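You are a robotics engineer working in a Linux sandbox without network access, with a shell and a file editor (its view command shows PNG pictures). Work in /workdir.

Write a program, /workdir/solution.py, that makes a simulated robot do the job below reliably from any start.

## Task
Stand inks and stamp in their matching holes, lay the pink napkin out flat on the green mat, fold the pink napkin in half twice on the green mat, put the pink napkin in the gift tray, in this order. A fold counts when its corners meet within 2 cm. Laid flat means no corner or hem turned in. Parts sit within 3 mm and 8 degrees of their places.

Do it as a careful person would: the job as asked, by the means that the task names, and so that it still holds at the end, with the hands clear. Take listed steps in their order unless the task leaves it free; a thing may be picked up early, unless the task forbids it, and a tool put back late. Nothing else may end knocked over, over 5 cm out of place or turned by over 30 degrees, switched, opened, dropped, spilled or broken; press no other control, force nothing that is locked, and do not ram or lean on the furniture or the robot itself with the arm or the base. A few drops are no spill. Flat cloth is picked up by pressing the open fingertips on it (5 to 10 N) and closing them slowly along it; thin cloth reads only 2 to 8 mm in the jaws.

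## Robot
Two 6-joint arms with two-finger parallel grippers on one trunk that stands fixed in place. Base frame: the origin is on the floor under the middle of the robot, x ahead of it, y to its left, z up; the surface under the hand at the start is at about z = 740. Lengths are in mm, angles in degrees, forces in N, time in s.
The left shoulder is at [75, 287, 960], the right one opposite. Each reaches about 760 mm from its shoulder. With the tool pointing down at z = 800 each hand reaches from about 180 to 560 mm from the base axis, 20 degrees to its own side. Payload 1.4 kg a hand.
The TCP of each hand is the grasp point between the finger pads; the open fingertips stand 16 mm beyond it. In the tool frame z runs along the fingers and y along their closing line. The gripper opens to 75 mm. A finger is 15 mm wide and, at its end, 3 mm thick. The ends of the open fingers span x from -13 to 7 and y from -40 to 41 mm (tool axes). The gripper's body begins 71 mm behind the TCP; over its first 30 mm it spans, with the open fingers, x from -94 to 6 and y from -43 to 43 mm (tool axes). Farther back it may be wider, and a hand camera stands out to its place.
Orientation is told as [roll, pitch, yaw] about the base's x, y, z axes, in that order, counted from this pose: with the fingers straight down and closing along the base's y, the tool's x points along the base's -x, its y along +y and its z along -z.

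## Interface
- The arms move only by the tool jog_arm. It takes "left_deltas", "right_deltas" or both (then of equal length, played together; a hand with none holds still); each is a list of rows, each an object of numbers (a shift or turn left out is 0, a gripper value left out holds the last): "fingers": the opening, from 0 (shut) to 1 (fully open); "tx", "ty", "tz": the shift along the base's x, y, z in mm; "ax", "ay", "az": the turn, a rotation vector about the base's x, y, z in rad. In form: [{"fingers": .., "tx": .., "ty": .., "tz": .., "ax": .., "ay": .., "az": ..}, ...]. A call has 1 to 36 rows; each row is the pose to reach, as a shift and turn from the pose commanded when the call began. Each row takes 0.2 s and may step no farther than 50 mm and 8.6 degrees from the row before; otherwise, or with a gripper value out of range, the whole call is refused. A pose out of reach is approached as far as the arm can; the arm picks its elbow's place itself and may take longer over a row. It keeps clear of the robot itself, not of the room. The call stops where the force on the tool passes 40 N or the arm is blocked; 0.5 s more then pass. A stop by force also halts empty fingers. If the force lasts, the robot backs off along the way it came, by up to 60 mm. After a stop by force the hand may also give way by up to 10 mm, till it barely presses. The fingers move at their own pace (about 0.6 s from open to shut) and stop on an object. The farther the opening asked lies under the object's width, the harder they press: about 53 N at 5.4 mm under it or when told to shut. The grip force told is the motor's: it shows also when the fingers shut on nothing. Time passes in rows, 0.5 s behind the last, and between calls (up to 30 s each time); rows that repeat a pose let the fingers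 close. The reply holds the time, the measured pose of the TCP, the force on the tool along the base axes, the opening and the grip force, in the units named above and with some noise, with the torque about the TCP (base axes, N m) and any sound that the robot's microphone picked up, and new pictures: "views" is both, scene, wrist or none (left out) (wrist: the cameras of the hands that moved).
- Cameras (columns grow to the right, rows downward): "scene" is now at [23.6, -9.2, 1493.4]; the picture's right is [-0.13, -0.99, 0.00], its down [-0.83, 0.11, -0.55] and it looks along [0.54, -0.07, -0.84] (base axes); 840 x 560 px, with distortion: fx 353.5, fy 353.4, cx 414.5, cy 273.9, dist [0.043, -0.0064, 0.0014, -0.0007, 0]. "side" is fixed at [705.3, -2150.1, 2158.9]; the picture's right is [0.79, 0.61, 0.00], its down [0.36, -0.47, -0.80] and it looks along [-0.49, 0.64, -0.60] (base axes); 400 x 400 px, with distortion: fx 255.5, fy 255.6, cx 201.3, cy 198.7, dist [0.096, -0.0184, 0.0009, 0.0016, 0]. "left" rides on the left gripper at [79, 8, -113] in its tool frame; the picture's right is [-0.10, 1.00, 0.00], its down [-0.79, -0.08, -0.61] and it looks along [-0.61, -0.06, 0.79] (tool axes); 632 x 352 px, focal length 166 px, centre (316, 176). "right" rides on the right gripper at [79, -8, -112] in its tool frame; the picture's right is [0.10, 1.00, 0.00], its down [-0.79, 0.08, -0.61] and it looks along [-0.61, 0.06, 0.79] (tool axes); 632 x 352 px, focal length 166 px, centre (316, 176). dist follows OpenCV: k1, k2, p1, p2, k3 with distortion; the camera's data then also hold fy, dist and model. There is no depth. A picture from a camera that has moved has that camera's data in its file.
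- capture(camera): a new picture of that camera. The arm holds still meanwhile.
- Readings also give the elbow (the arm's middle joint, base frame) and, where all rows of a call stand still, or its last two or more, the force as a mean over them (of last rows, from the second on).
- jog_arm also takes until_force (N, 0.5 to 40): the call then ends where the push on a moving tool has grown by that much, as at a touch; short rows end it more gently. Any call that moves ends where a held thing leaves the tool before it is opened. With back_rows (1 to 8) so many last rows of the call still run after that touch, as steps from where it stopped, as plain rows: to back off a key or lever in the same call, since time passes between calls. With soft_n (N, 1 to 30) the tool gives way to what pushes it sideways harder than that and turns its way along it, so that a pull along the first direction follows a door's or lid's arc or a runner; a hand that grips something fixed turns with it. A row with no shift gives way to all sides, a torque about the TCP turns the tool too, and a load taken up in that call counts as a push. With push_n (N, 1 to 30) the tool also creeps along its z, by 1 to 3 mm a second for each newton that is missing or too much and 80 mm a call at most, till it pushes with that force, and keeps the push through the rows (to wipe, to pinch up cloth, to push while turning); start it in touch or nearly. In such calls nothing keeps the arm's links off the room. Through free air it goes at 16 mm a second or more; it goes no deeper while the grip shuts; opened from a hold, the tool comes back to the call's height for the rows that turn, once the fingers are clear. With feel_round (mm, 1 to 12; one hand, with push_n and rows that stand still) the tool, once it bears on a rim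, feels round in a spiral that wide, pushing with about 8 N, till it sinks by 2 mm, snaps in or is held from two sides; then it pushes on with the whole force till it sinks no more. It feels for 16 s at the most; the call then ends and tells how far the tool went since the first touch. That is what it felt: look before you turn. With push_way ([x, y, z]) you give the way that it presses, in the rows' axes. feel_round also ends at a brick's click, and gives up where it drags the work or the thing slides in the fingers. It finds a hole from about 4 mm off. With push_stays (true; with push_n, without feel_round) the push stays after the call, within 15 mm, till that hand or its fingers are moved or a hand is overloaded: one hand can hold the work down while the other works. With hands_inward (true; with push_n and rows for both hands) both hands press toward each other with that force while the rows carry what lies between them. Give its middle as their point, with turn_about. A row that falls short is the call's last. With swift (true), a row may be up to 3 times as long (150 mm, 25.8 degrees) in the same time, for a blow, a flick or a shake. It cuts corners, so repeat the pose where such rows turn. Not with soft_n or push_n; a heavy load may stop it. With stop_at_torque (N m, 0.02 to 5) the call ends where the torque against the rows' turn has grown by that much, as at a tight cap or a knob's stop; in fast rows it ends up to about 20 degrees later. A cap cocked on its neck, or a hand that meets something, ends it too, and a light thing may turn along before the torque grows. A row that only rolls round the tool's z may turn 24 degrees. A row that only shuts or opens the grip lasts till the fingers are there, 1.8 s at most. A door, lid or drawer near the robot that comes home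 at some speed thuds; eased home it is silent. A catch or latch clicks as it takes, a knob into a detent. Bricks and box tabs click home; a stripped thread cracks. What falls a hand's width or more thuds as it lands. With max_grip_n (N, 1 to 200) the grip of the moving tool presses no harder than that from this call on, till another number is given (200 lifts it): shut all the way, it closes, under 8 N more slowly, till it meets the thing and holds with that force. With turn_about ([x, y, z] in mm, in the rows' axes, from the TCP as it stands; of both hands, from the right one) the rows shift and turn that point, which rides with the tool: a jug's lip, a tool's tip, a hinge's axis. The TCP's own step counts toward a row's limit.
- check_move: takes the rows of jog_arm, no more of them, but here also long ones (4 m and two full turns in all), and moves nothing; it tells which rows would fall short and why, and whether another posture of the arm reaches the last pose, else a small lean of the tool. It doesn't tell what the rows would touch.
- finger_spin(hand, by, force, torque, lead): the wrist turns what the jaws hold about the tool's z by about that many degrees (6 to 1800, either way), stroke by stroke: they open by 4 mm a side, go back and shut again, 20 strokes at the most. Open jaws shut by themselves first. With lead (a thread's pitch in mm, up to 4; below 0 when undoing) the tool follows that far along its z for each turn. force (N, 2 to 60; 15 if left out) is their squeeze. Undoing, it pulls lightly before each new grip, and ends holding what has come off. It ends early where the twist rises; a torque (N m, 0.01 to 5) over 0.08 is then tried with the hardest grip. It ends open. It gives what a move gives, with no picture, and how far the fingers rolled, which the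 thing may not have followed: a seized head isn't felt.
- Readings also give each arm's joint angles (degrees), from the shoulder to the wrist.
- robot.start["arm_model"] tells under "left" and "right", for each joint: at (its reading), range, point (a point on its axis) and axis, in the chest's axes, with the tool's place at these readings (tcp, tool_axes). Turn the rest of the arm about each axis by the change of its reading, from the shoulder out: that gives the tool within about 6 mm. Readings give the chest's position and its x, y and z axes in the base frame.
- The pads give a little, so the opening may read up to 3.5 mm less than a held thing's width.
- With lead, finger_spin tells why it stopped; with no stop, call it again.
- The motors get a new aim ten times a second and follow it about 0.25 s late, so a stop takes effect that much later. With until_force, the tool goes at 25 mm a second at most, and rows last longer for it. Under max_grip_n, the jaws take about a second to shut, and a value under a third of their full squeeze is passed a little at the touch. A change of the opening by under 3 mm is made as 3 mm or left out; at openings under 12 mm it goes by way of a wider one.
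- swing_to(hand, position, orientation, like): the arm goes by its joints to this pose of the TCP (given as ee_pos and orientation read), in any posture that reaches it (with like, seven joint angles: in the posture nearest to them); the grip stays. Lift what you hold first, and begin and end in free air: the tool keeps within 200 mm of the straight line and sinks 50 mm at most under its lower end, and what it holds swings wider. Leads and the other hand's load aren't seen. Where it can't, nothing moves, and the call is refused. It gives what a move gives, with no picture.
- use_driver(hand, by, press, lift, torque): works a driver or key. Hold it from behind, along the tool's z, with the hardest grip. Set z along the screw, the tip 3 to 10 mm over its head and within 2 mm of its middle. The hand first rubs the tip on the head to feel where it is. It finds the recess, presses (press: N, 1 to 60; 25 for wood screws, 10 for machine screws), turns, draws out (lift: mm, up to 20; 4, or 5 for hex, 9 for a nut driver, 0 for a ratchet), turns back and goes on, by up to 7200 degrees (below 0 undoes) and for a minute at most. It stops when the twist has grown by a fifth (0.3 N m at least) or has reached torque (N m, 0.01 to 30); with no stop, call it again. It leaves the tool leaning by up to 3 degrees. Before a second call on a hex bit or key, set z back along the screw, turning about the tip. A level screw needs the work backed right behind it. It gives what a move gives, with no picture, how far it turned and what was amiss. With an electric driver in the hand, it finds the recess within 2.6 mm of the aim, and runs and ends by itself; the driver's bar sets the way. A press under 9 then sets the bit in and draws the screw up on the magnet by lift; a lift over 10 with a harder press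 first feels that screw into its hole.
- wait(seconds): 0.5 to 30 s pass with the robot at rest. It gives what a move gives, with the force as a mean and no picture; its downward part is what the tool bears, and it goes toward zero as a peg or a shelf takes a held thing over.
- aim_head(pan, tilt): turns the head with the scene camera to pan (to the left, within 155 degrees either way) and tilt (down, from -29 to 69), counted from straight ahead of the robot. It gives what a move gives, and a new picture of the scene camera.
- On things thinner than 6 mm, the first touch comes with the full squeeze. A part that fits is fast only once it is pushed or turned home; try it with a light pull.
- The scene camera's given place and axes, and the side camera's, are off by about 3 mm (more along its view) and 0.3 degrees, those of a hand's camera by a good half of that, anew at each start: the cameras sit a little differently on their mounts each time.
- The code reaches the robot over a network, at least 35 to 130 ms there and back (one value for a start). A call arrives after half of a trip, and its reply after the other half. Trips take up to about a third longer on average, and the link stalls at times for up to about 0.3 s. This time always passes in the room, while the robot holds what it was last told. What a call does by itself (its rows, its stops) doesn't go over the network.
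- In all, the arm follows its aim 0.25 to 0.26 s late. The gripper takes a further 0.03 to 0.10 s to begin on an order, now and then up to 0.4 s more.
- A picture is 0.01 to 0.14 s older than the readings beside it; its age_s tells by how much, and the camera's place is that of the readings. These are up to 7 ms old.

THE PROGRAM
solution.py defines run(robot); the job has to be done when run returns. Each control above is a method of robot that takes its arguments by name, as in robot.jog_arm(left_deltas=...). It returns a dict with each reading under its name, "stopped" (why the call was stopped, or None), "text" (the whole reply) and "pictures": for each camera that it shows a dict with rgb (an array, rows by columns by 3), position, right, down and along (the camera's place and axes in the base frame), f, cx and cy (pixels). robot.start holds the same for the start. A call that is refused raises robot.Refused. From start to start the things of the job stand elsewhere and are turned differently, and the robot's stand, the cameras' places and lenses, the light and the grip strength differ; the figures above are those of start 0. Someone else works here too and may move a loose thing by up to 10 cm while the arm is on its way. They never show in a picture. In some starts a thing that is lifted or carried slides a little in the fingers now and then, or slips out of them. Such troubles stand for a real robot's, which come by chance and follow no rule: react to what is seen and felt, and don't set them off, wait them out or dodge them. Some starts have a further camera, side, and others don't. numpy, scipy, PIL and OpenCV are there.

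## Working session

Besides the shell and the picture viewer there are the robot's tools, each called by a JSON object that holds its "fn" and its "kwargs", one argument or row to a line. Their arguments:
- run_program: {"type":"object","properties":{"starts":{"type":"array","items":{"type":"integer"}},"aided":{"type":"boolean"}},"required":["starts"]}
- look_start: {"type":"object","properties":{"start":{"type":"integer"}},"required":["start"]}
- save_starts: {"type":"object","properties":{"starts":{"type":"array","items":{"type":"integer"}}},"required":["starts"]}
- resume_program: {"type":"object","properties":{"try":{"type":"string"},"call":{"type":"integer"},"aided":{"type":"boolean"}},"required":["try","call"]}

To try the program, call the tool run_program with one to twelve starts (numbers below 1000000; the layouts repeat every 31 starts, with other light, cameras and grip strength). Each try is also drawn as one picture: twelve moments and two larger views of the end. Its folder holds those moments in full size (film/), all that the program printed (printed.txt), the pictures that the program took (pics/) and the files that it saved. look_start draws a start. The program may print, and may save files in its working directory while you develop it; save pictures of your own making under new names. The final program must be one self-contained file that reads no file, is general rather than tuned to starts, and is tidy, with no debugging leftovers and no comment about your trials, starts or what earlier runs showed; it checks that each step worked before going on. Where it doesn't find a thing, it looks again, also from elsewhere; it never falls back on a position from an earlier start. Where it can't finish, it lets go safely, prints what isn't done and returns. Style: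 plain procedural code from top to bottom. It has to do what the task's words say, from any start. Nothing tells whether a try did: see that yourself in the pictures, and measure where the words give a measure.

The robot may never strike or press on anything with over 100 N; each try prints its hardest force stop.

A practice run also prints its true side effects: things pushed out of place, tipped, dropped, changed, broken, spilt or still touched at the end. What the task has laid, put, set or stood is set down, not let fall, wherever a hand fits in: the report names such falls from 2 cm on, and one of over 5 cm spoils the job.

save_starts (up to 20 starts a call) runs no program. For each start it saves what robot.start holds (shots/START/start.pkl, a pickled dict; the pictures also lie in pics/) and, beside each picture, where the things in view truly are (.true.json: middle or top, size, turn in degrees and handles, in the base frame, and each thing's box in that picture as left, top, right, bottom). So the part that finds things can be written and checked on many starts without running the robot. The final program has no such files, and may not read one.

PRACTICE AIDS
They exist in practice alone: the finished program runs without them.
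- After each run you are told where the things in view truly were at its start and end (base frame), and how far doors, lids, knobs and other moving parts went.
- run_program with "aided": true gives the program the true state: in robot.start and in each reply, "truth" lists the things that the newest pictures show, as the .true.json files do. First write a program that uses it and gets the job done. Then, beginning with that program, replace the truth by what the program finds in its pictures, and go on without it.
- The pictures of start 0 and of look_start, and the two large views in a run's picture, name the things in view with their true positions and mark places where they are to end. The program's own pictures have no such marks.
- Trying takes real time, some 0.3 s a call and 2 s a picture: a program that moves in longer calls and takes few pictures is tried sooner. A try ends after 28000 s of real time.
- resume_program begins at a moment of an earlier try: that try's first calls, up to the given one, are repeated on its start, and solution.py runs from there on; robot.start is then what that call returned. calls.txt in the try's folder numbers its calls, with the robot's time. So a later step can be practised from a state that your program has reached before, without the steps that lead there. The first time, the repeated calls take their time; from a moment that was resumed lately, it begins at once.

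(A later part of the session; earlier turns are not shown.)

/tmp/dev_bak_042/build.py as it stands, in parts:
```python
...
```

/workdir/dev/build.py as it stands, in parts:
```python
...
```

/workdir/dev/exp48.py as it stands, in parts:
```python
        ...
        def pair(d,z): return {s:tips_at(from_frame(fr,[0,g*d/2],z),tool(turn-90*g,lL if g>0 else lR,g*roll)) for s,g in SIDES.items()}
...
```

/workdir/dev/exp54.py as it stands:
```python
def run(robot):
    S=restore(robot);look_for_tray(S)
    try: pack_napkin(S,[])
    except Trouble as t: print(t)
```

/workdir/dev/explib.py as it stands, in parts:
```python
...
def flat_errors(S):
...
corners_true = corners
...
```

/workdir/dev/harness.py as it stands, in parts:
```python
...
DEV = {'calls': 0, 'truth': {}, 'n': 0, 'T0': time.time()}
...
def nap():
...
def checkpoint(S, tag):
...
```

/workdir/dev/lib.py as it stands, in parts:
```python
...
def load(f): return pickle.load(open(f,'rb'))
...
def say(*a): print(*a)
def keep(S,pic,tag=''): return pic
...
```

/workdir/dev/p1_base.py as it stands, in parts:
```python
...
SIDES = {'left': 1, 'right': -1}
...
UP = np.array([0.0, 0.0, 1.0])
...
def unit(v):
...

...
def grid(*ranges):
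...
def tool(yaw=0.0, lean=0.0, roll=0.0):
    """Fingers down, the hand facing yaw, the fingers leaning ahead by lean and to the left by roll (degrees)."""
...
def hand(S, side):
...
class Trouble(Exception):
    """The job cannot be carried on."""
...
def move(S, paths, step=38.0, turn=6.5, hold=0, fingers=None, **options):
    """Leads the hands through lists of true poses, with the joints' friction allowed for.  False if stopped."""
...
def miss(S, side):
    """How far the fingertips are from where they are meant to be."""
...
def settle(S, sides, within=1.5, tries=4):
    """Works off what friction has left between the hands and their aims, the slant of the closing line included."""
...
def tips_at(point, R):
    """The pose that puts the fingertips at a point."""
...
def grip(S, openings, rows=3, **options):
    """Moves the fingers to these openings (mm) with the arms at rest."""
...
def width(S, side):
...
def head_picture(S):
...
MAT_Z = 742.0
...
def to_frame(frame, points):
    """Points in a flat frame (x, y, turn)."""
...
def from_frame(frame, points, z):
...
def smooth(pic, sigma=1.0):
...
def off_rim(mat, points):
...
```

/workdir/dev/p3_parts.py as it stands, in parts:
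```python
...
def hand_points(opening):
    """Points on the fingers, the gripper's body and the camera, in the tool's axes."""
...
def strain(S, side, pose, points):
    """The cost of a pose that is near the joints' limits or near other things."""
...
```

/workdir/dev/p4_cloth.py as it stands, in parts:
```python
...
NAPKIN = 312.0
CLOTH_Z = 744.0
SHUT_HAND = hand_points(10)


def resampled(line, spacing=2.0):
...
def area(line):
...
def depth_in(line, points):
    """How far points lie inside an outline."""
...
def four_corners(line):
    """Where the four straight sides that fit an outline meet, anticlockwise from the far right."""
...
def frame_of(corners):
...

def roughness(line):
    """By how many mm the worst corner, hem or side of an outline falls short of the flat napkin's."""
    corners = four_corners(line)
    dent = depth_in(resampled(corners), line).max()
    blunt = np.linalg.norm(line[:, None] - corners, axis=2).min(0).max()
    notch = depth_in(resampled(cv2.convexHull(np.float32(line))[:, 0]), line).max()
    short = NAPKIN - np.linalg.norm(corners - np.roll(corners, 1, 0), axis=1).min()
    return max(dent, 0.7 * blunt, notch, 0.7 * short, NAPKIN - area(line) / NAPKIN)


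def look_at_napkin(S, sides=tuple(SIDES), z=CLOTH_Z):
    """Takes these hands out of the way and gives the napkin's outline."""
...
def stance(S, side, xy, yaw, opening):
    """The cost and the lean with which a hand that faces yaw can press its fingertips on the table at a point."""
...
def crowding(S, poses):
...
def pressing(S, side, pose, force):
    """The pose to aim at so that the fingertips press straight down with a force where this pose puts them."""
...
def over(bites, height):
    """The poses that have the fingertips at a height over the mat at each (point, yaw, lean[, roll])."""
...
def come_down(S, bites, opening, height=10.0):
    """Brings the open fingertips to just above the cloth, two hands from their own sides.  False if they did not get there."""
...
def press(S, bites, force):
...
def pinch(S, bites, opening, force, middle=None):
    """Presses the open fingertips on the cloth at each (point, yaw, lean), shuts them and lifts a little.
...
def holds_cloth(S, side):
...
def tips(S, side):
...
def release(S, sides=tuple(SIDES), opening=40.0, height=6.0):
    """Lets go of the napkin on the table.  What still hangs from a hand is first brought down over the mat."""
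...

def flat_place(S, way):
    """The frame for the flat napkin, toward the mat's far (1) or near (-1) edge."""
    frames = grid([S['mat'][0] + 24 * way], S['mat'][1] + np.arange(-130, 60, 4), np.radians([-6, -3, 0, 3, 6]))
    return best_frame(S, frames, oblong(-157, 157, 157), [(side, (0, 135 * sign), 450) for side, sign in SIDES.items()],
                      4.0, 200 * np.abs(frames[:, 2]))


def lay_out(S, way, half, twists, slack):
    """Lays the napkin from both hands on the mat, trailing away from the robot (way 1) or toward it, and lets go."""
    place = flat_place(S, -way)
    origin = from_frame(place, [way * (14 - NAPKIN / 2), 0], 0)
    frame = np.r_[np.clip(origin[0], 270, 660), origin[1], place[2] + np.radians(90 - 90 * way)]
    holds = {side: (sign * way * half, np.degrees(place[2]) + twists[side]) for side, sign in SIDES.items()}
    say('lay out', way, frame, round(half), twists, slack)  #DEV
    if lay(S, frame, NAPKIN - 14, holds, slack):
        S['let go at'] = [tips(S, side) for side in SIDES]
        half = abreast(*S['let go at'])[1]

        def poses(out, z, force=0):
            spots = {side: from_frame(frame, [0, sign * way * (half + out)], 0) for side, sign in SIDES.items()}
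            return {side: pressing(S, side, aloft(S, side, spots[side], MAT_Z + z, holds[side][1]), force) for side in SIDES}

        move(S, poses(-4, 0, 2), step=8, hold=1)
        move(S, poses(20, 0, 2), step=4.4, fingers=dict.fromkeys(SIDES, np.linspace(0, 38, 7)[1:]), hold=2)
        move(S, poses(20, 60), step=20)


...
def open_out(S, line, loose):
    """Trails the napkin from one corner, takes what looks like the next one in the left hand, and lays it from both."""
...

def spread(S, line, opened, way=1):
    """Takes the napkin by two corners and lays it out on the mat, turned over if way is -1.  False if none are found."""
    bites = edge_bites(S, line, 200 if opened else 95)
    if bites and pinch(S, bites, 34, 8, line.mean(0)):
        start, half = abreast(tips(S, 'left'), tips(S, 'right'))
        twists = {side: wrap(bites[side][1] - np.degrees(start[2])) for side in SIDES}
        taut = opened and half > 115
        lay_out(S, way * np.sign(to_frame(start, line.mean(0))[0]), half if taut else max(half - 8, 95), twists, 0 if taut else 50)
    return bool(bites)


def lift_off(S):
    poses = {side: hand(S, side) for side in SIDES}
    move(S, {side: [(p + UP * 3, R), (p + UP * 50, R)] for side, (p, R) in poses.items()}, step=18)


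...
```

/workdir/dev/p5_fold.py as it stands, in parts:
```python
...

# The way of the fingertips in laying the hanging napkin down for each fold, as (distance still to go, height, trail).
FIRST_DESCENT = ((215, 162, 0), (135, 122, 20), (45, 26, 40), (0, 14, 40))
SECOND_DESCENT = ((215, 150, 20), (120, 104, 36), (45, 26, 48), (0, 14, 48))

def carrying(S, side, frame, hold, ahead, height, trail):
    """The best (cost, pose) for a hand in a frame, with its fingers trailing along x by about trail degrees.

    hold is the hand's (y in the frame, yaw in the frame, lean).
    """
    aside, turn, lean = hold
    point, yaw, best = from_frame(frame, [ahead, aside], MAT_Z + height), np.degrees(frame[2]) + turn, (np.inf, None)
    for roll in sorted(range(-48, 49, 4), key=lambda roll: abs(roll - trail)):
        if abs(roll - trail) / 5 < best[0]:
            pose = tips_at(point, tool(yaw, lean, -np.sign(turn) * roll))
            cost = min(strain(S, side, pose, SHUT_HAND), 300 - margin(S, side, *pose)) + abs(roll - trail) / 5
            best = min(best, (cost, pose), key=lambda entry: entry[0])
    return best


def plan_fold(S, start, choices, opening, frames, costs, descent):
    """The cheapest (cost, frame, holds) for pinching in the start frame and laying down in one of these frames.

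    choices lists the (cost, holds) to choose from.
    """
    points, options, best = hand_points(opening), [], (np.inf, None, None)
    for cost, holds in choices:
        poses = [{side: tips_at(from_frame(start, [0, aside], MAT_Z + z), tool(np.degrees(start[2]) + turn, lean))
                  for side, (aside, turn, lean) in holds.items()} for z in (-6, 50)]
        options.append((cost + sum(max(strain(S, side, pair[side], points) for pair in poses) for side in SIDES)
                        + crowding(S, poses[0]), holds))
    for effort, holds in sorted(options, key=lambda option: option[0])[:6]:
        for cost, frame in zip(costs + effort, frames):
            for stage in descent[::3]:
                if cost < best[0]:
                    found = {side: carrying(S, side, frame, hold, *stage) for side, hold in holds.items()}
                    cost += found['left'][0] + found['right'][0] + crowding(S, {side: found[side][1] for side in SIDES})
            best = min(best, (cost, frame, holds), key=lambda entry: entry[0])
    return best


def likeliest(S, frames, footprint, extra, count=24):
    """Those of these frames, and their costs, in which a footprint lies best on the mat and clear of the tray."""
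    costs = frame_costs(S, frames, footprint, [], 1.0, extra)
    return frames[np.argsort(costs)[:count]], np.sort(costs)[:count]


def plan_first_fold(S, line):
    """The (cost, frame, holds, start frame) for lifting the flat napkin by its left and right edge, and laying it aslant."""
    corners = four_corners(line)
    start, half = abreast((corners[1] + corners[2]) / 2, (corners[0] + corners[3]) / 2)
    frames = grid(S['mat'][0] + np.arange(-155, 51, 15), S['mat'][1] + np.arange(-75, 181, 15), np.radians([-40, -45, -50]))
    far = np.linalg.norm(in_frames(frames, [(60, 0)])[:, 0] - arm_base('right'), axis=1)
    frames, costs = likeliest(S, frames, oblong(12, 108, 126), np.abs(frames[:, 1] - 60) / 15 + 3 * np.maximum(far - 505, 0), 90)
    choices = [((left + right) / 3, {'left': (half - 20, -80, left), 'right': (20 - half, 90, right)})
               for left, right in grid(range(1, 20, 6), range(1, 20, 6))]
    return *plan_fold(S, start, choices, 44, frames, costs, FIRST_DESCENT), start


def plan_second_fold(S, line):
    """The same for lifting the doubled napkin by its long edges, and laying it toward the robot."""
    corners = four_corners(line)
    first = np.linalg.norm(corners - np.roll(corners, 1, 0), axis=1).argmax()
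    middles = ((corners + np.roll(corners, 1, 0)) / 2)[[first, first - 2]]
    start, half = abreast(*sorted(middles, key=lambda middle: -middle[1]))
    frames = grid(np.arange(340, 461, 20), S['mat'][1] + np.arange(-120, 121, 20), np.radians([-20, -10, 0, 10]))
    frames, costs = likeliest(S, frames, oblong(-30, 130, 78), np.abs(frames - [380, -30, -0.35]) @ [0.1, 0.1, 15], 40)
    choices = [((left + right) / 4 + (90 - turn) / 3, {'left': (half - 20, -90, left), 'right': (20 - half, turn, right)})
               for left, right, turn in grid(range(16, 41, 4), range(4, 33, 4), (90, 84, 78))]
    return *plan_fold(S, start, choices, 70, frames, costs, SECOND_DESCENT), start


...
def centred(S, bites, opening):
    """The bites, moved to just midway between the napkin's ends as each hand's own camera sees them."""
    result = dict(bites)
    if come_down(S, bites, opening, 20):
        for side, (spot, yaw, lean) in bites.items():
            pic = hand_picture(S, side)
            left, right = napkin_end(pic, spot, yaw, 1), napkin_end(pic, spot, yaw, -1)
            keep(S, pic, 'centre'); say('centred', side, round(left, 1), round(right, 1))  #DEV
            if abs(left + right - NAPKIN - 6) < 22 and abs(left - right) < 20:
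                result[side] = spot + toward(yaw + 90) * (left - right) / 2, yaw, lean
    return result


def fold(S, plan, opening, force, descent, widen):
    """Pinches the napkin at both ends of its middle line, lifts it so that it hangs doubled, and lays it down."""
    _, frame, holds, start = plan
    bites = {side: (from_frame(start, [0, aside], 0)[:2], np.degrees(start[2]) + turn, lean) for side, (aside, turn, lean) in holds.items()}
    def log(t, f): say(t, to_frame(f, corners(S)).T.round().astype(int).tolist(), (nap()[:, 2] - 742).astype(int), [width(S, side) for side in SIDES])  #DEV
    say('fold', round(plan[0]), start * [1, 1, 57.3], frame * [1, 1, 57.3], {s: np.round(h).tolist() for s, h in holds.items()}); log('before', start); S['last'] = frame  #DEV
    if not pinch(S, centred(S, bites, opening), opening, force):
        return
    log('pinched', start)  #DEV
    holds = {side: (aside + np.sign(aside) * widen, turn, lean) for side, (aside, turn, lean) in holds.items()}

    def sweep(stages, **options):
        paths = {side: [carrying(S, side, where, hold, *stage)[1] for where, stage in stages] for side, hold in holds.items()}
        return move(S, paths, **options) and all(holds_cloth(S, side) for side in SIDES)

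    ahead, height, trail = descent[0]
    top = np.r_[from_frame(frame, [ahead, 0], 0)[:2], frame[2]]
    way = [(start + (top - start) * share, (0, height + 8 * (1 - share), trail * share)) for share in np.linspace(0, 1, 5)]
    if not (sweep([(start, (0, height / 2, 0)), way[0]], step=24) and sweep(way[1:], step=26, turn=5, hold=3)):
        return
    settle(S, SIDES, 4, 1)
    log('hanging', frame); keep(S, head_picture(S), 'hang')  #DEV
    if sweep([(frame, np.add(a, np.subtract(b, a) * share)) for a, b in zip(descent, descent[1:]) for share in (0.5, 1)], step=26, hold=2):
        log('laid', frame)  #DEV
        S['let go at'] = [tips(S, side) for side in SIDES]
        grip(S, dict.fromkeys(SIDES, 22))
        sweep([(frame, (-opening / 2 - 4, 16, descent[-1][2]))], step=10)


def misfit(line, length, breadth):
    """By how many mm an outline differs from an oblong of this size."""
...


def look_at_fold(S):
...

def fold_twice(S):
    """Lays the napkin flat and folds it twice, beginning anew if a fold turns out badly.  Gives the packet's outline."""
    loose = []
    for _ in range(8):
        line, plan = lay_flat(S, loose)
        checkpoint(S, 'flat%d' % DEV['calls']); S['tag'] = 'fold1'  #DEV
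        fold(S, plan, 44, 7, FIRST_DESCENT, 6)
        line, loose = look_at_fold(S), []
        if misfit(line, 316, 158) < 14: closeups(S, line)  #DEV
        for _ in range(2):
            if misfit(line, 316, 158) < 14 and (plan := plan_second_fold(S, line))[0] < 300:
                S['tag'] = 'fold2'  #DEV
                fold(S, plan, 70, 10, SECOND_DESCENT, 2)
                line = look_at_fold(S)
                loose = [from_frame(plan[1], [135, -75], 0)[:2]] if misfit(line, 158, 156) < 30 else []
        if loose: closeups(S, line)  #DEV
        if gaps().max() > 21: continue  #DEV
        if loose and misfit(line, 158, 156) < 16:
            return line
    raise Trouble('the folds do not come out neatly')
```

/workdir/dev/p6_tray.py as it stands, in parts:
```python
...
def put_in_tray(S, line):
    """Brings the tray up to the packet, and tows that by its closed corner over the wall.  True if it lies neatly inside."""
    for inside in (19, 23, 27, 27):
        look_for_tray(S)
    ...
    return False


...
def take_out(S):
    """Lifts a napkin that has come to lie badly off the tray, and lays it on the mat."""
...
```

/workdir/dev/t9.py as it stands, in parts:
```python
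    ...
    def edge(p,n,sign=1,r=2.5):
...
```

```bash
cd /workdir/dev; mkdir -p old082; cp p[0-9]_*.py old082/; python3 - <<'E'
import re
s=open('p4_cloth.py').read()
s=s.replace('''def flat_place(S, way):
    """The frame for the flat napkin, toward the mat's far (1) or near (-1) edge."""
    frames = grid([S['mat'][0] + 24 * way],''','''def flat_place(S, ahead):
    """The frame for the flat napkin, so far ahead of the mat's middle."""
    frames = grid([S['mat'][0] + ahead],''')
s=s.replace("place = flat_place(S, -way)","place = flat_place(S, -24 * way)")
s=s.replace('''def roughness(line):
    """By how many mm the worst corner, hem or side of an outline falls short of the flat napkin's."""
    corners = four_corners(line)
    dent = depth_in(resampled(corners), line).max()
    blunt = np.linalg.norm(line[:, None] - corners, axis=2).min(0).max()
''','''def bluntness(line):
    """By how many mm an outline falls short of each of its four corners."""
    return np.linalg.norm(line[:, None] - four_corners(line), axis=2).min(0)


def roughness(line):
    """By how many mm the worst corner, hem or side of an outline falls short of the flat napkin's."""
    corners = four_corners(line)
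    dent = depth_in(resampled(corners), line).max()
''').replace("max(dent, 0.7 * blunt, notch","max(dent, 0.7 * bluntness(line).max(), notch")
s=s.replace('''def spread(S, line, opened, way=1):
    """Takes the napkin by two corners and lays it out on the mat, turned over if way is -1.  False if none are found."""''','''def spread(S, line, opened):
    """Takes the napkin by two corners and lays it out on the mat.  False if none are found."""''').replace("lay_out(S, way * np.sign(","lay_out(S, np.sign(")
s=s[:s.index('def lift_off(S):')]+'''def lift_off(S, sides=tuple(SIDES)):
    poses = {side: hand(S, side) for side in sides}
    move(S, {side: [(p + UP * 3, R), (p + UP * 50, R)] for side, (p, R) in poses.items()}, step=18)


def strokes(S, ways, opening):
    """The bites at the start and at the end of each hand's (start, end) on the cloth, for those hands that get there."""
    starts, ends = {}, {}
    for side, (start, end) in ways.items():
        options = []
        for yaw in -SIDES[side] * np.array([0, 25, 50, 75]):
            (cost, lean), (later, leaned) = stance(S, side, start, yaw, opening), stance(S, side, end, yaw, opening)
            options.append((cost + later + abs(yaw) / 10, yaw, lean, leaned))
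        cost, yaw, lean, leaned = min(options, key=lambda option: option[0])
        if cost < 100:
            starts[side], ends[side] = (start, yaw, lean), (end, yaw, leaned)
    return starts, ends


def drag(S, ways, force):
    """Presses both hands on the cloth and slides each from its start to its end.  False if that is out of reach."""
    starts, ends = strokes(S, ways, 24)
    if len(starts) < 2:
        return False
    if come_down(S, starts, 24) and press(S, starts, force):
        move(S, {side: pressing(S, side, pose, force) for side, pose in over(ends, 0).items()}, step=8, hold=2)
        say('dragged', [np.r_[ends[side][0] - starts[side][0], tips(S, side) - ends[side][0]].round().astype(int).tolist() for side in SIDES], flat_errors(S))  #DEV
    lift_off(S)
    return True


def corner_for(side, way):
    """Which of the four corners is a hand's at the napkin's far (way 1) or near (-1) end."""
    return {('right', 1): 0, ('left', 1): 1, ('left', -1): 2, ('right', -1): 3}[side, way]


def slide(S, line, ahead):
    """Slides the napkin by its two leading corners to so far ahead of the mat's middle, which draws it smooth."""
    corners, most = four_corners(line), max(abs(ahead) + 6, 40)
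    front, back = PRESS_REACH[1] - NAPKIN / 2, PRESS_REACH[0] + NAPKIN / 2
    now, goal = frame_of(corners), flat_place(S, np.clip(S['mat'][0] + ahead, back - most, front + most) - S['mat'][0])
    way, inset, ways = 1 if now[0] < goal[0] else -1, max(30, goal[0] - front, back - goal[0]), {}
    for side, sign in SIDES.items():
        spot = to_frame(now, corners[corner_for(side, way)]) - [way * inset, sign * 38]
        ways[side] = from_frame(now, spot, 0)[:2], from_frame(goal, spot + [0, sign * 8], 0)[:2]
    say('slide', ahead, now, goal, round(inset))  #DEV
    return drag(S, ways, 4)


def comb(S, line, way):
    """Slides the far (way 1) or near (-1) hem off the mat and back over its edge, which turns out what is tucked under."""
    S['tag'] = 'out'  #DEV
    return slide(S, line, 60 * way) and slide(S, look_at_napkin(S), -16 * way)


def square_up(S, line, skew):
    """Stretches the shorter diagonal.  skew: by how much the one from the far right corner is the longer."""
    corners, ways = four_corners(line), {}
    for side, sign in SIDES.items():
        tip = corners[corner_for(side, sign * np.sign(skew))]
        outward = unit(tip - corners.mean(0))
        ways[side] = tip - 50 * outward, tip - (44 - 0.5 * min(abs(skew), 30)) * outward
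    return drag(S, ways, 7)


def iron(S, line, corners, raised=0.0):
    """Brushes each hand's corner outward with the shut fingertips, just above the cloth, and presses it flat."""
    spots, blunt, ways = four_corners(line), bluntness(line), {}
    for side, k in corners.items():
        inward = unit(spots.mean(0) - spots[k])
        ways[side] = spots[k] + inward * max(44, 2 * blunt[k] + 20), spots[k] + inward * 11
    starts, ends = strokes(S, ways, 0)
    before = corners_true(S), nap()[:, 2] - 742  #DEV
    if starts and come_down(S, starts, 0, raised + 7):
        move(S, over(ends, raised + 4.5), step=6, hold=1)
        low = [miss(S, side).round().astype(int).tolist() for side in ends]  #DEV
        press(S, ends, 6)
        say('ironed', corners, [int(np.linalg.norm(before[0] - ends[side][0], axis=1).argmin()) for side in ends], low, [(tips(S, side) - ends[side][0]).round().astype(int).tolist() for side in ends], (corners_true(S) - before[0]).round().astype(int).tolist(), before[1].round(), (nap()[:, 2] - 742).round())  #DEV
    if starts:
        lift_off(S, starts)


def touch_up(S, line, rough, done):
    """Does the next thing that can smooth a napkin that lies nearly flat, and gives its name.  None if nothing is left."""
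    corners, blunt = four_corners(line), bluntness(line)
    skew = np.linalg.norm(corners[0] - corners[2]) - np.linalg.norm(corners[1] - corners[3])
    worse = 1 if blunt[:2].max() > blunt[2:].max() else -1
    say('blunt', blunt.round(), 'skew %.0f' % skew, 'own', [int(np.linalg.norm(corners_true(S) - c, axis=1).argmin()) for c in corners])  #DEV
    if 'pull' not in done or off_rim(S['mat'], line).max() > 0 and done.count('pull') < 3:
        if slide(S, line, 24 if corners[:, 0].mean() < S['mat'][0] else -24):
            return 'pull'
    if abs(skew) > 9 and rough < 14 and done.count('stretch') < 2 and square_up(S, line, skew):
        return 'stretch'
    for way, name in ((1, 'iron far'), (-1, 'iron near')):
        if name not in done:
            iron(S, line, {side: corner_for(side, way) for side in SIDES})
            return name
    for way, least in ((worse, 5.8), (-worse, 8.5)):
        name = 'comb far' if way > 0 else 'comb near'
        if rough > least and name not in done and comb(S, line, way):
            return name
    return None


def lay_flat(S, loose=()):
    """Works on the napkin till it lies flat on the mat.  Gives its outline and the plan for the first fold.

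    loose lists places where the napkin's own corners are known to lie.
    """
    spreads, done = [], []
    for count in range(80):
        line = look_at_napkin(S)
        fill = area(line) / NAPKIN ** 2
        rough = roughness(line) if fill > 0.8 else np.inf
        say('RESULT', S.get('tag'), flat_errors(S), 'area %.3f rough %.1f' % (fill, rough), 'depth', depth_in(line, corners_true(S)).round(), 'z', (nap()[:, 2] - 742).round())  #DEV
        near = rough < (45 if spreads.count(True) > 1 else 26) and np.linalg.norm(line.mean(0) - flat_place(S, 0)[:2]) < 100
        if near and (step := touch_up(S, line, rough, done)):
            done.append(step)
            S['tag'] = step.replace(' ', '')  #DEV
            continue
        if rough < 8 + max(count - 12, 0) / 10 and off_rim(S['mat'], line).max() < 0:
            plan = plan_first_fold(S, line)
            if plan[0] < 200 + 10 * count:
                return line, plan
        if fill > 0.45 and spreads.count(False) < 3 and len(spreads) < 10 and spread(S, line, fill > 0.8):
            spreads.append(bool(fill > 0.8))
        else:
            open_out(S, line, loose)
            spreads, loose = [], ()
        S['tag'] = 'open' if not spreads else 'spread' if spreads[-1] else 'hang'  #DEV
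        done = []
        release(S)
    raise Trouble('the napkin does not come to lie flat')
'''
s=s.replace("SHUT_HAND = hand_points(10)\n","SHUT_HAND = hand_points(10)\nPRESS_REACH = (275.0, 690.0)\n")
open('p4_cloth.py','w').write(s)

s=open('p5_fold.py').read()
a=s.index('# The way of the fingertips in laying');b=s.index('def carrying')
s=s[:a]+'''def descent(run, hang, trail):
    """The fingertips' way in laying down cloth that hangs so far, as (distance still to go, height, trail).

    It begins at a shallow slope, so that the hems are drawn out behind and not tucked under.
    """
    return (run, hang + 18, trail - 4), (hang - 14, hang - 14, trail), (24, 25, trail), (0, 14, trail)


'''+s[b:]
s=s.replace("MAT_Z + height), np.degrees(frame[2]) + turn, (np.inf, None)","MAT_Z + height), max(np.degrees(frame[2]) + turn, -122), (np.inf, None)")
a=s.index('def plan_fold');b=s.index('def likeliest')
s=s[:a]+'''def plan_fold(S, start, choices, opening, frames, costs, hang, trail):
    """The cheapest (cost, frame, holds, descent) for pinching in the start frame and laying down in one of these frames.

    choices lists the (cost, holds) to choose from.
    """
    def effort(frame, holds, stage):
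        found = {side: carrying(S, side, frame, hold, *stage) for side, hold in holds.items()}
        return found['left'][0] + found['right'][0] + crowding(S, {side: found[side][1] for side in SIDES})

    points, options, best = hand_points(opening), [], (np.inf, None, None, None)
    for cost, holds in choices:
        poses = [{side: tips_at(from_frame(start, [0, aside], MAT_Z + z), tool(np.degrees(start[2]) + turn, lean))
                  for side, (aside, turn, lean) in holds.items()} for z in (-6, 50)]
        options.append((cost + sum(max(strain(S, side, pair[side], points) for pair in poses) for side in SIDES)
                        + crowding(S, poses[0]), holds))
    for pinching, holds in sorted(options, key=lambda option: option[0])[:6]:
        for cost, frame in zip(costs + pinching, frames):
            cost += effort(frame, holds, (0, 14, trail)) if cost < best[0] else 0
            for short in (0, 30, 60, 90):
                if cost + short / 4 < best[0]:
                    way = descent(300 - short, hang, trail)
                    best = min(best, (cost + short / 4 + effort(frame, holds, way[0]), frame, holds, way), key=lambda entry: entry[0])
    return best


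'''+s[b:]
s=s.replace('"""The (cost, frame, holds, start frame) for lifting','"""The (cost, frame, holds, descent, start frame) for lifting')
s=s.replace("(half - 20, -80, left)","(half - 20, -90, left)").replace("frames, costs, FIRST_DESCENT), start","frames, costs, 149, 40), start").replace("frames, costs, SECOND_DESCENT), start","frames, costs, 138, 48), start")
s=s.replace("np.abs(frames[:, 1] - 60) / 15 + 3 * np.maximum(far - 505, 0), 90)","np.abs(frames[:, 1] - 60) / 15 + 3 * np.maximum(far - 505, 0), 90)")
s=s.replace("np.radians([-40, -45, -50]))","np.radians([-43, -47]))")
s=s.replace("(left + right) / 4 + (90 - turn) / 3,","(left + right) / 4 + 90 - turn,").replace("(90, 84, 78))]","(90, 86, 80))]")
s=s.replace("np.abs(frames - [380, -30, -0.35])","np.abs(frames - [380, -30, -0.1])")
s=s.replace("abs(left + right - NAPKIN - 6) < 22","abs(left + right - NAPKIN - 6) < 8")
a=s.index('def fold(S');b=s.index('def misfit')
s=s[:a]+'''def fold(S, plan, opening, force, widen, thickest):
    """Pinches the napkin at both ends of its middle line, lifts it so that it hangs doubled, and lays it down.

    A pinch that has missed, or has caught a lump thicker than thickest, is spread out again.
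    """
    _, frame, holds, stages, start = plan
    bites = {side: (from_frame(start, [0, aside], 0)[:2], np.degrees(start[2]) + turn, lean) for side, (aside, turn, lean) in holds.items()}
    def log(t, f): say(t, to_frame(f, corners(S)).T.round().astype(int).tolist(), (nap()[:, 2] - 742).astype(int), [width(S, side) for side in SIDES], [miss(S, side).round().astype(int).tolist() for side in SIDES])  #DEV
    say('fold', round(plan[0]), start * [1, 1, 57.3], frame * [1, 1, 57.3], {s: np.round(h).tolist() for s, h in holds.items()}, stages[0]); log('before', start); S['last'] = frame  #DEV
    bites = centred(S, bites, opening)
    if not pinch(S, bites, opening, force) or max(width(S, side) for side in SIDES) > thickest:
        if press(S, bites, 3):
            grip(S, dict.fromkeys(SIDES, np.linspace(8, opening, 6)), rows=7)
        lift_off(S)
        return
    log('pinched', start)  #DEV
    holds = {side: (aside + np.sign(aside) * widen, turn, lean) for side, (aside, turn, lean) in holds.items()}

    def sweep(way, **options):
        paths = {side: [carrying(S, side, where, hold, *stage)[1] for where, stage in way] for side, hold in holds.items()}
        return move(S, paths, **options) and all(holds_cloth(S, side) for side in SIDES)

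    ahead, height, trail = stages[0]
    top = np.r_[from_frame(frame, [ahead, 0], 0)[:2], frame[2]]
    up = [(start + (top - start) * share, (0, height + 20 * (1 - share ** 2), trail * share)) for share in np.linspace(0, 1, 7)]
    if not (sweep([(start, (0, height / 2, 0)), up[0]], step=24) and sweep(up[1:], step=26, turn=5, hold=3)):
        return
    settle(S, SIDES, 4, 1)
    log('hanging', frame)  #DEV
    down = [(frame, np.add(a, np.subtract(b, a) * share)) for a, b in zip(stages, stages[1:]) for share in (0.5, 1)]
    if not sweep(down[:2], step=26, hold=1): return  #DEV
    log('touched', frame); keep(S, head_picture(S), 'hang'); down = down[2:]  #DEV
    if sweep(down, step=26, hold=2):
        log('laid', frame)  #DEV
        S['let go at'] = [tips(S, side) for side in SIDES]
        grip(S, dict.fromkeys(SIDES, 22))
        sweep([(frame, (-opening / 2 - 4, 16, stages[-1][2]))], step=10)


'''+s[b:]
a=s.index('def fold_twice')
s=s[:a]+'''def fold_twice(S):
    """Lays the napkin flat and folds it twice, beginning anew if a fold turns out badly.  Gives the packet's outline."""
    loose = []
    for _ in range(8):
        line, plan = lay_flat(S, loose)
        checkpoint(S, 'flat%d' % DEV['calls']); S['tag'] = 'fold1'  #DEV
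        fold(S, plan, 44, 7, 3, 12)
        line, loose = look_at_fold(S), []
        for thickest in (5.5, 7, 12):
            if misfit(line, 316, 158) < 12 and (plan := plan_second_fold(S, line))[0] < 300:
                S['tag'] = 'fold2'  #DEV
                fold(S, plan, 70, 10, -1, thickest)
                line = look_at_fold(S)
                loose = [from_frame(plan[1], [135, -75], 0)[:2]] if misfit(line, 158, 156) < 30 else []
        if loose and misfit(line, 158, 156) < 16:
            iron(S, line, {'right': 0}, 8)
            S['tag'] = 'pressed'  #DEV
            return look_at_fold(S)
    raise Trouble('the folds do not come out neatly')
'''
open('p5_fold.py','w').write(s)
s=open('p6_tray.py').read()
s=s.replace("for inside in (19, 23, 27, 27):","for inside in (25, 28, 25, 31):")
open('p6_tray.py','w').write(s)
E
cat > t44.py <<'E'
exec(open('/workdir/dev/lib.py').read())
for st,n,m in ((0,543,572),(1,428,463),(3,438,475),(5,423,450),(7,747,787),(11,479,514),(13,399,435),(15,482,515),(16,545,577),(17,570,598)):
    d='/workdir/runs/082_start%d/'%st
    for k,(ck,num,f) in enumerate((('ck_flat%d.pkl'%n,n,plan_first_fold),('ck_fold1_%d.pkl'%m,m,plan_second_fold))):
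        S=load(d+ck)[0];line=load(glob.glob(d+'p%03d_head*'%num)[0])[0]['line']
        t=time.time();c,fr,h,w,s=f(S,line);t=time.time()-t
        rolls=[[round(np.degrees(np.arcsin(to_frame(np.r_[0,0,fr[2]],carrying(S,k,fr,h[k],*top)[1][1][:2,2])[0]))) for k in SIDES] for top in w]
        print(st,S['mat'][:2].round(),k+1,round(c),(s*[1,1,57.3]).round(),(fr*[1,1,57.3]).round().astype(int).tolist(),[(int(v[1]),int(v[2])) for v in h.values()],w[0],rolls,'%.1fs'%t)
E
python3 t44.py
```

```text
0 [523. -48.] 1 35 [511. -20.   1.] [428, 27, -43] [(-90, 1), (90, 1)] (210, 167, 36) [[43, 36], [39, 40], [39, 40], [39, 40]] 4.8s
0 [523. -48.] 2 30 [476. -15.  52.] [400, -28, 0] [(-90, 40), (86, 4)] (300, 156, 44) [[32, 48], [35, 48], [35, 48], [29, 48]] 0.7s
1 [424.  -3.] 1 7 [443.   1.   2.] [344, 57, -43] [(-90, 1), (90, 1)] (300, 167, 36) [[43, 36], [39, 40], [39, 28], [39, 16]] 1.8sTraceback (most recent call last):
  File "/workdir/dev/t44.py", line 7, in <module>
    rolls=[[round(np.degrees(np.arcsin(to_frame(np.r_[0,0,fr[2]],carrying(S,k,fr,h[k],*top)[1][1][:2,2])[0]))) for k in SIDES] for top in w]
                                                                                                                                          ^
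TypeError: 'NoneType' object is not iterable
```

```bash
cd /workdir/dev; sed -i 's/^        rolls=/        if fr is None: print(st,k+1,"none",(s*[1,1,57.3]).round());continue\n        rolls=/' t44.py; python3 t44.py
```

```text
0 [523. -48.] 1 35 [511. -20.   1.] [428, 27, -43] [(-90, 1), (90, 1)] (210, 167, 36) [[43, 36], [39, 40], [39, 40], [39, 40]] 4.5s
0 [523. -48.] 2 30 [476. -15.  52.] [400, -28, 0] [(-90, 40), (86, 4)] (300, 156, 44) [[32, 48], [35, 48], [35, 48], [29, 48]] 0.6s
1 [424.  -3.] 1 7 [443.   1.   2.] [344, 57, -43] [(-90, 1), (90, 1)] (300, 167, 36) [[43, 36], [39, 40], [39, 28], [39, 16]] 1.8s
1 2 none [453.  23.  55.]
3 [477. -50.] 1 15 [488. -24.   0.] [397, 55, -47] [(-90, 1), (90, 1)] (270, 167, 36) [[46, 36], [39, 40], [39, 36], [39, 20]] 3.1s
3 [477. -50.] 2 14 [460.   9.  47.] [380, -30, -10] [(-90, 40), (90, 4)] (300, 156, 44) [[32, 44], [35, 48], [35, 48], [29, 48]] 0.3s
5 [427. 100.] 1 9 [430.  70.   5.] [347, 85, -43] [(-90, 1), (90, 1)] (300, 167, 36) [[43, 36], [39, 40], [39, 28], [39, 16]] 0.7s
5 [427. 100.] 2 21 [397.  40.  52.] [380, 0, 0] [(-90, 40), (90, 12)] (300, 156, 44) [[32, 43], [35, 47], [35, 47], [29, 47]] 0.3s
7 [426. -53.] 1 12 [441. -47.  -2.] [346, 52, -47] [(-90, 7), (90, 1)] (300, 167, 36) [[48, 36], [40, 40], [40, 28], [40, 16]] 3.2s
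7 [426. -53.] 2 26 [457.  -7.  52.] [380, -33, 0] [(-90, 40), (90, 4)] (300, 156, 44) [[32, 44], [35, 48], [35, 48], [29, 48]] 0.6s
11 [429.  47.] 1 7 [431.  47.   3.] [349, 62, -43] [(-90, 1), (90, 1)] (300, 167, 36) [[43, 36], [39, 40], [39, 28], [39, 16]] 1.6s
11 [429.  47.] 2 17 [441.  19.  51.] [380, -33, -10] [(-90, 36), (90, 16)] (300, 156, 44) [[34, 42], [37, 46], [37, 46], [37, 46]] 0.2s
13 [479.  -4.] 1 21 [496.  10.  -1.] [399, 56, -43] [(-90, 1), (90, 1)] (240, 167, 36) [[47, 36], [39, 40], [39, 40], [39, 28]] 3.4s
13 [479.  -4.] 2 21 [445.  13.  52.] [380, -24, -10] [(-90, 40), (90, 12)] (300, 156, 44) [[35, 43], [35, 47], [35, 47], [29, 47]] 0.4s
15 [478.  51.] 1 13 [461.  47.   1.] [398, 66, -43] [(-90, 1), (90, 1)] (270, 167, 36) [[47, 36], [39, 40], [39, 40], [39, 28]] 0.6s
15 [478.  51.] 2 15 [455.  14.  50.] [380, -29, -10] [(-90, 40), (90, 4)] (300, 156, 44) [[32, 44], [35, 48], [35, 48], [29, 48]] 0.2s
16 [531.  44.] 1 48 [551.  20.   0.] [436, 29, -47] [(-90, 1), (90, 13)] (210, 167, 36) [[46, 35], [39, 39], [39, 39], [39, 31]] 0.8s
16 [531.  44.] 2 23 [486. -34.  53.] [400, -36, 0] [(-90, 36), (86, 4)] (300, 156, 44) [[34, 48], [37, 48], [37, 48], [37, 48]] 0.2s
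17 [373.  48.] 1 6 [362.  15.  -3.] [323, 63, -43] [(-90, 1), (90, 1)] (300, 167, 36) [[39, 36], [39, 40], [39, 28], [39, 16]] 2.2s
17 [373.  48.] 2 12 [370.  22.  50.] [380, -32, -10] [(-90, 32), (90, 8)] (300, 156, 44) [[36, 43], [39, 47], [39, 47], [39, 47]] 0.3s
```

```bash
cd /workdir/dev; python3 - <<'E'
s=open('p5_fold.py').read()
s=s.replace("cost += effort(frame, holds, (0, 14, trail)) if","cost += 2 * effort(frame, holds, (0, 14, trail)) if").replace("(90, 86, 80))]","(90, 86, 82, 76))]")
open('p5_fold.py','w').write(s)
E
cat > exp60.py <<'E'
DEV['limit']=2650
_pack=pack_napkin
def pack_napkin(S,undone):
    _pack(S,undone);say('FINISHED',undone)
    while time.time()-DEV['T0']<2000:
        take_out(S);_pack(S,undone);say('FINISHED',undone)
E
python3 t44.py | cut -c1-170; python3 build.py exp54.py ../runs/082_start3/ck_flat438.pkl; mkdir -p /tmp/x; R=../runs/082_start3; timeout 300 python3 mock.py $R/ck_flat438.pkl $R/p428_head_hang.pkl $R/p428_head_hang.pkl $R/p428_head_hang.pkl $R/p438_head_pull.pkl $R/p438_head_pull.pkl $R/p438_head_pull.pkl $R/p438_head_pull.pkl $R/p475_head_fold1.pkl $R/p475_head_fold1.pkl $R/p513_head_fold2.pkl 2>&1 | cut -c1-220 | head -70
```

```text
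0 [523. -48.] 1 35 [511. -20.   1.] [428, 27, -43] [(-90, 1), (90, 1)] (210, 167, 36) [[43, 36], [39, 40], [39, 40], [39, 40]] 4.7s
0 [523. -48.] 2 34 [476. -15.  52.] [400, -28, -10] [(-90, 40), (82, 4)] (300, 156, 44) [[35, 44], [35, 48], [35, 48], [29, 48]] 1.0s
1 [424.  -3.] 1 12 [443.   1.   2.] [344, 57, -43] [(-90, 1), (90, 1)] (300, 167, 36) [[43, 36], [39, 40], [39, 28], [39, 16]] 2.7s
1 2 none [453.  23.  55.]
3 [477. -50.] 1 19 [488. -24.   0.] [397, 55, -47] [(-90, 1), (90, 1)] (270, 167, 36) [[46, 36], [39, 40], [39, 36], [39, 20]] 3.7s
3 [477. -50.] 2 15 [460.   9.  47.] [380, -30, -10] [(-90, 40), (90, 4)] (300, 156, 44) [[32, 44], [35, 48], [35, 48], [29, 48]] 0.4s
5 [427. 100.] 1 14 [430.  70.   5.] [347, 85, -43] [(-90, 1), (90, 1)] (300, 167, 36) [[43, 36], [39, 40], [39, 28], [39, 16]] 0.9s
5 [427. 100.] 2 22 [397.  40.  52.] [380, 0, 0] [(-90, 36), (90, 20)] (300, 156, 44) [[34, 41], [37, 44], [37, 44], [37, 44]] 0.4s
7 [426. -53.] 1 17 [441. -47.  -2.] [346, 52, -47] [(-90, 7), (90, 1)] (300, 167, 36) [[48, 36], [40, 40], [40, 28], [40, 16]] 3.6s
7 [426. -53.] 2 28 [457.  -7.  52.] [380, -33, 0] [(-90, 40), (90, 4)] (300, 156, 44) [[32, 44], [35, 48], [35, 48], [29, 48]] 0.8s
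11 [429.  47.] 1 12 [431.  47.   3.] [349, 62, -43] [(-90, 1), (90, 1)] (300, 167, 36) [[43, 36], [39, 40], [39, 28], [39, 16]] 2.2s
11 [429.  47.] 2 17 [441.  19.  51.] [380, -33, -10] [(-90, 36), (90, 16)] (300, 156, 44) [[34, 42], [37, 46], [37, 46], [37, 46]] 0.4s
13 [479.  -4.] 1 23 [496.  10.  -1.] [399, 56, -43] [(-90, 1), (90, 1)] (240, 167, 36) [[47, 36], [39, 40], [39, 40], [39, 28]] 3.8s
13 [479.  -4.] 2 22 [445.  13.  52.] [380, -24, -10] [(-90, 36), (90, 16)] (300, 156, 44) [[37, 42], [37, 46], [37, 46], [37, 46]] 0.7s
15 [478.  51.] 1 16 [461.  47.   1.] [398, 66, -43] [(-90, 1), (90, 1)] (270, 167, 36) [[47, 36], [39, 40], [39, 40], [39, 28]] 1.0s
15 [478.  51.] 2 17 [455.  14.  50.] [380, -29, -10] [(-90, 40), (90, 4)] (300, 156, 44) [[32, 44], [35, 48], [35, 48], [29, 48]] 0.4s
16 [531.  44.] 1 50 [551.  20.   0.] [436, 29, -47] [(-90, 1), (90, 13)] (210, 167, 36) [[46, 35], [39, 39], [39, 39], [39, 31]] 0.9s
16 [531.  44.] 2 23 [486. -34.  53.] [400, -36, 0] [(-90, 36), (86, 4)] (300, 156, 44) [[34, 48], [37, 48], [37, 48], [37, 48]] 0.3s
17 [373.  48.] 1 11 [362.  15.  -3.] [323, 63, -43] [(-90, 1), (90, 1)] (300, 167, 36) [[39, 36], [39, 40], [39, 28], [39, 16]] 3.5s
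17 [373.  48.] 2 12 [370.  22.  50.] [380, -32, -10] [(-90, 32), (90, 8)] (300, 156, 44) [[36, 43], [39, 47], [39, 47], [39, 47]] 0.4s
resume at call 438
[440 0s r0] pull open 0.97 top 750.0 [[639, 133, 743], [644, -182, 747], [327, -178, 743], [331, 132, 743]] 
[440 0s r0] RESULT pull [308 315 317 310 440 443] area 0.988 rough 7.8 depth [-47. -41.  -2.   4.] z [1. 5. 1. 1.]
[440 0s r0] blunt [1. 5. 4. 2.] skew 3 own [1, 0, 3, 2]
[440 0s r0] slide 24 [445.8 -17.2   0. ] [501.4 -24.1   0. ] 30
[449 17s r1] dragged [[57, -1, -17, 12], [54, -17, -17, -11]] [308 315 317 310 440 443]
[452 23s r1] pull open 0.97 top 750.0 [[639, 133, 743], [644, -182, 747], [327, -178, 743], [331, 132, 743]] 
[452 23s r1] RESULT pull [308 315 317 310 440 443] area 0.988 rough 7.8 depth [-47. -41.  -2.   4.] z [1. 5. 1. 1.]
[452 23s r1] blunt [1. 5. 4. 2.] skew 3 own [1, 0, 3, 2]
[461 40s r1] ironed {'left': 1, 'right': 0} [0, 1] [[-5, 5, -19], [6, -4, 13]] [[-39, 11], [-41, -10]] [[0, 0], [0, 0], [0, 0], [0, 0]] [1. 5. 1. 1.] [1. 5. 1. 1.]
[464 46s r1] ironfar open 0.97 top 750.0 [[639, 133, 743], [644, -182, 747], [327, -178, 743], [331, 132, 743]] 
[464 46s r1] RESULT ironfar [308 315 317 310 440 443] area 1.010 rough 4.0 depth [-3. -2. -3. -2.] z [1. 5. 1. 1.]
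[464 46s r1] blunt [1. 4. 5. 3.] skew 4 own [1, 0, 3, 2]
[473 61s r1] ironed {'left': 2, 'right': 3} [3, 2] [[0, -1, 5], [0, 1, 4]] [[-12, 11], [-13, -10]] [[0, 0], [0, 0], [0, 0], [0, 0]] [1. 5. 1. 1.] [1. 5. 1. 1.]
[476 66s r1] ironnear open 0.97 top 750.0 [[639, 133, 743], [644, -182, 747], [327, -178, 743], [331, 132, 743]] 
[476 66s r1] RESULT ironnear [308 315 317 310 440 443] area 1.010 rough 4.0 depth [-3. -2. -3. -2.] z [1. 5. 1. 1.]
[476 66s r1] blunt [1. 4. 5. 3.] skew 4 own [1, 0, 3, 2]
[476 66s r5] checkpoint flat476
[476 66s r5] fold 19 [487.7 -23.6   0.4] [397.4  54.9 -47. ] {'left': [137.0, -90.0, 1.0], 'right': [-137.0, 90.0, 1.0]} (270, 167, 36)
[476 66s r5] before [[155, 158, -159, -153], [155, -160, -153, 157]] [1 5 1 1] [1.5, 1.5] [[-3, -1, 6], [-1, 2, 5]]
[484 81s r5] centred left 132.5 132.5
[485 82s r5] centred right 132.5 132.5
[502 107s r5] pinch 44 7 [('l', [487, 113, -90, 1]), ('r', [489, -161, 90, 1])] [[[-5, -26], [-3, 28]], [[-1, -8], [-1, 8]], [[0, -2], [0, 3]], [[-3, -1], [-3, -1]]] [1.5, 1.5]
[502 107s r5] pinched [[155, 158, -159, -153], [155, -160, -153, 157]] [1 5 1 1] [1.5, 1.5] [[6, -3, 16], [6, 2, 15]]
[505 115s r5] hanging [[109, 343, 124, -100], [232, 20, -209, 6]] [1 5 1 1] [1.5, 1.5] [[-1, 1, 9], [2, 1, 8]]
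[506 117s r5] touched [[109, 343, 124, -100], [232, 20, -209, 6]] [1 5 1 1] [1.5, 1.5] [[0, 0, 10], [-4, -4, -7]]
[508 120s r5] laid [[109, 343, 124, -100], [232, 20, -209, 6]] [1 5 1 1] [1.5, 1.5] [[-3, 0, 0], [0, 1, 5]]
[515 131s r5] fold1 open 0.97 top 750.0 [[639, 133, 743], [644, -182, 747], [327, -178, 743], [331, 132, 743]] 
[515 131s r5] JUDGE fold1 [315 310 317 308 440 443] rect [315 319] area 312 sides [315 313 310 312] [[109, 343, 124, -100], [232, 20, -209, 6]] [1 5 1 1]
[515 131s r5] checkpoint fold1_515
[516 131s r5] fold1 open 0.97 top 750.0 [[639, 133, 743], [644, -182, 747], [327, -178, 743], [331, 132, 743]] 
[516 131s r5] RESULT fold1 [308 315 317 310 440 443] area 0.511 rough inf depth [ -54. -187.  -66.  -99.] z [1. 5. 1. 1.]
[516 131s r5] edge 45 [32, 47, 280, 282] [(0, 87), (2, 101)]
[535 172s r6] pinch 34 8 [('l', [592, 61, -42, 24]), ('r', [418, -129, -42, 3])] [[[-53, -14], [-7, -30]], [[-51, -13], [0, -12]], [[-42, -13], [0, -4]], [[-48, -18], [-2, 0]]] [1.5, 1.5]
[535 172s r6] lay out -1.0 [643.4 -24.1   3.1] 119 {'left': np.float64(1.6523631855137637), 'right': np.float64(1.6523631855137637)} 50
[550 191s r6] up run 363 wider 48 open 0.97 top 750.0 [[639, 133, 743], [644, -182, 747], [327, -178, 743], [331, 132, 743]] 
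[556 205s r6] hang open 0.97 top 750.0 [[639, 133, 743], [644, -182, 747], [327, -178, 743], [331, 132, 743]] 
[556 205s r6] RESULT hang [308 315 317 310 440 443] area 0.511 rough inf depth [ -54. -187.  -66.  -99.] z [1. 5. 1. 1.]
[556 205s r6] edge 30 [24, 30, 277, 287] [(0, 139), (2, 134)]
[575 237s r6] pinch 34 8 [('l', [503, 145, -43, 3]), ('r', [330, -44, -43, 3])] [[[-21, -13], [3, -37]], [[-6, -5], [3, -13]], [[-2, 1], [1, -4]], [[-2, -2], [-2, -1]]] [1.5, 1.5]
[575 237s r6] lay out 1.0 [311.4 -24.1   0. ] 119 {'left': np.float64(0.5470378930385209), 'right': np.float64(0.5470378930385209)} 50
[590 256s r6] up run 388 wider 48 open 0.97 top 750.0 [[639, 133, 743], [644, -182, 747], [327, -178, 743], [331, 132, 743]] 
[596 269s r6] hang open 0.97 top 750.0 [[639, 133, 743], [644, -182, 747], [327, -178, 743], [331, 132, 743]] 
[596 269s r6] RESULT hang [308 315 317 310 440 443] area 0.262 rough inf depth [-169. -156.  -76. -101.] z [1. 5. 1. 1.]
[611 292s r7] pinch 34 6 [('r', [369, -85, 36, 3])] [[[-20, -2]], [[-6, -2]], [[-2, -2]]] [1.5]
[614 299s r7] up run 490 wider 0 open 0.97 top 750.0 [[639, 133, 743], [644, -182, 747], [327, -178, 743], [331, 132, 743]] 
[616 306s r7] kite open 0.97 top 750.0 [[639, 133, 743], [644, -182, 747], [327, -178, 743], [331, 132, 743]] 
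[616 306s r7] kite [ 420.  -295.1    1.6] 343.7910225588973
[616 306s r7] shoulder [338.4 -99.3] 202 59 91 24
[616 306s r7] shoulder [ 476.9 -142.9] 149 -76 115 57
[616 306s r7] shoulder [ 496.2 -133. ] 158 -96 104 43
[616 306s r7] shoulder [531.7   4.7] 293 -140 92 -1
[634 338s r7] pinch 34 6 [('l', [505, -17, -32, 15])] [[[-38, 4]], [[-45, 6]], [[-35, 4]], [[-40, 0]]] [1.5]
[634 338s r7] lay out -1 [643.4 -24.1   3.1] 125 {'left': 0, 'right': 0} 70
[652 360s r7] up run 363 wider 64 open 0.97 top 750.0 [[639, 133, 743], [644, -182, 747], [327, -178, 743], [331, 132, 743]] 
[658 374s r7] open open 0.97 top 750.0 [[639, 133, 743], [644, -182, 747], [327, -178, 743], [331, 132, 743]] 
[658 374s r7] RESULT open [308 315 317 310 440 443] area 0.262 rough inf depth [-169. -156.  -76. -101.] z [1. 5. 1. 1.]
[673 397s r8] pinch 34 6 [('r', [369, -85, 36, 3])] [[[-20, -2]], [[-6, -2]], [[-2, -2]]] [1.5]
[676 404s r8] up run 490 wider 0 open 0.97 top 750.0 [[639, 133, 743], [644, -182, 747], [327, -178, 743], [331, 132, 743]] 
[678 411s r8] kite open 0.97 top 750.0 [[639, 133, 743], [644, -182, 747], [327, -178, 743], [331, 132, 743]] 
[678 411s r8] kite [ 420.  -295.1    1.6] 343.7910225588973
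[678 411s r8] shoulder [338.4 -99.3] 202 59 91 24
[678 411s r8] shoulder [ 476.9 -142.9] 149 -76 115 57
[678 411s r8] shoulder [ 496.2 -133. ] 158 -96 104 43
[678 411s r8] shoulder [531.7   4.7] 293 -140 92 -1
[696 443s r8] pinch 34 6 [('l', [505, -17, -32, 15])] [[[-38, 4]], [[-45, 6]], [[-35, 4]], [[-40, 0]]] [1.5]
[696 443s r8] lay out -1 [643.4 -24.1   3.1] 125 {'left': 0, 'right': 0} 70
[714 465s r8] up run 363 wider 64 open 0.97 top 750.0 [[639, 133, 743], [644, -182, 747], [327, -178, 743], [331, 132, 743]] 
[720 479s r8] open open 0.97 top 750.0 [[639, 133, 743], [644, -182, 747], [327, -178, 743], [331, 132, 743]] 
[720 479s r8] RESULT open [308 315 317 310 440 443] area 0.262 rough inf depth [-169. -156.  -76. -101.] z [1. 5. 1. 1.]
[735 502s r9] pinch 34 6 [('r', [369, -85, 36, 3])] [[[-20, -2]], [[-6, -2]], [[-2, -2]]] [1.5]
```

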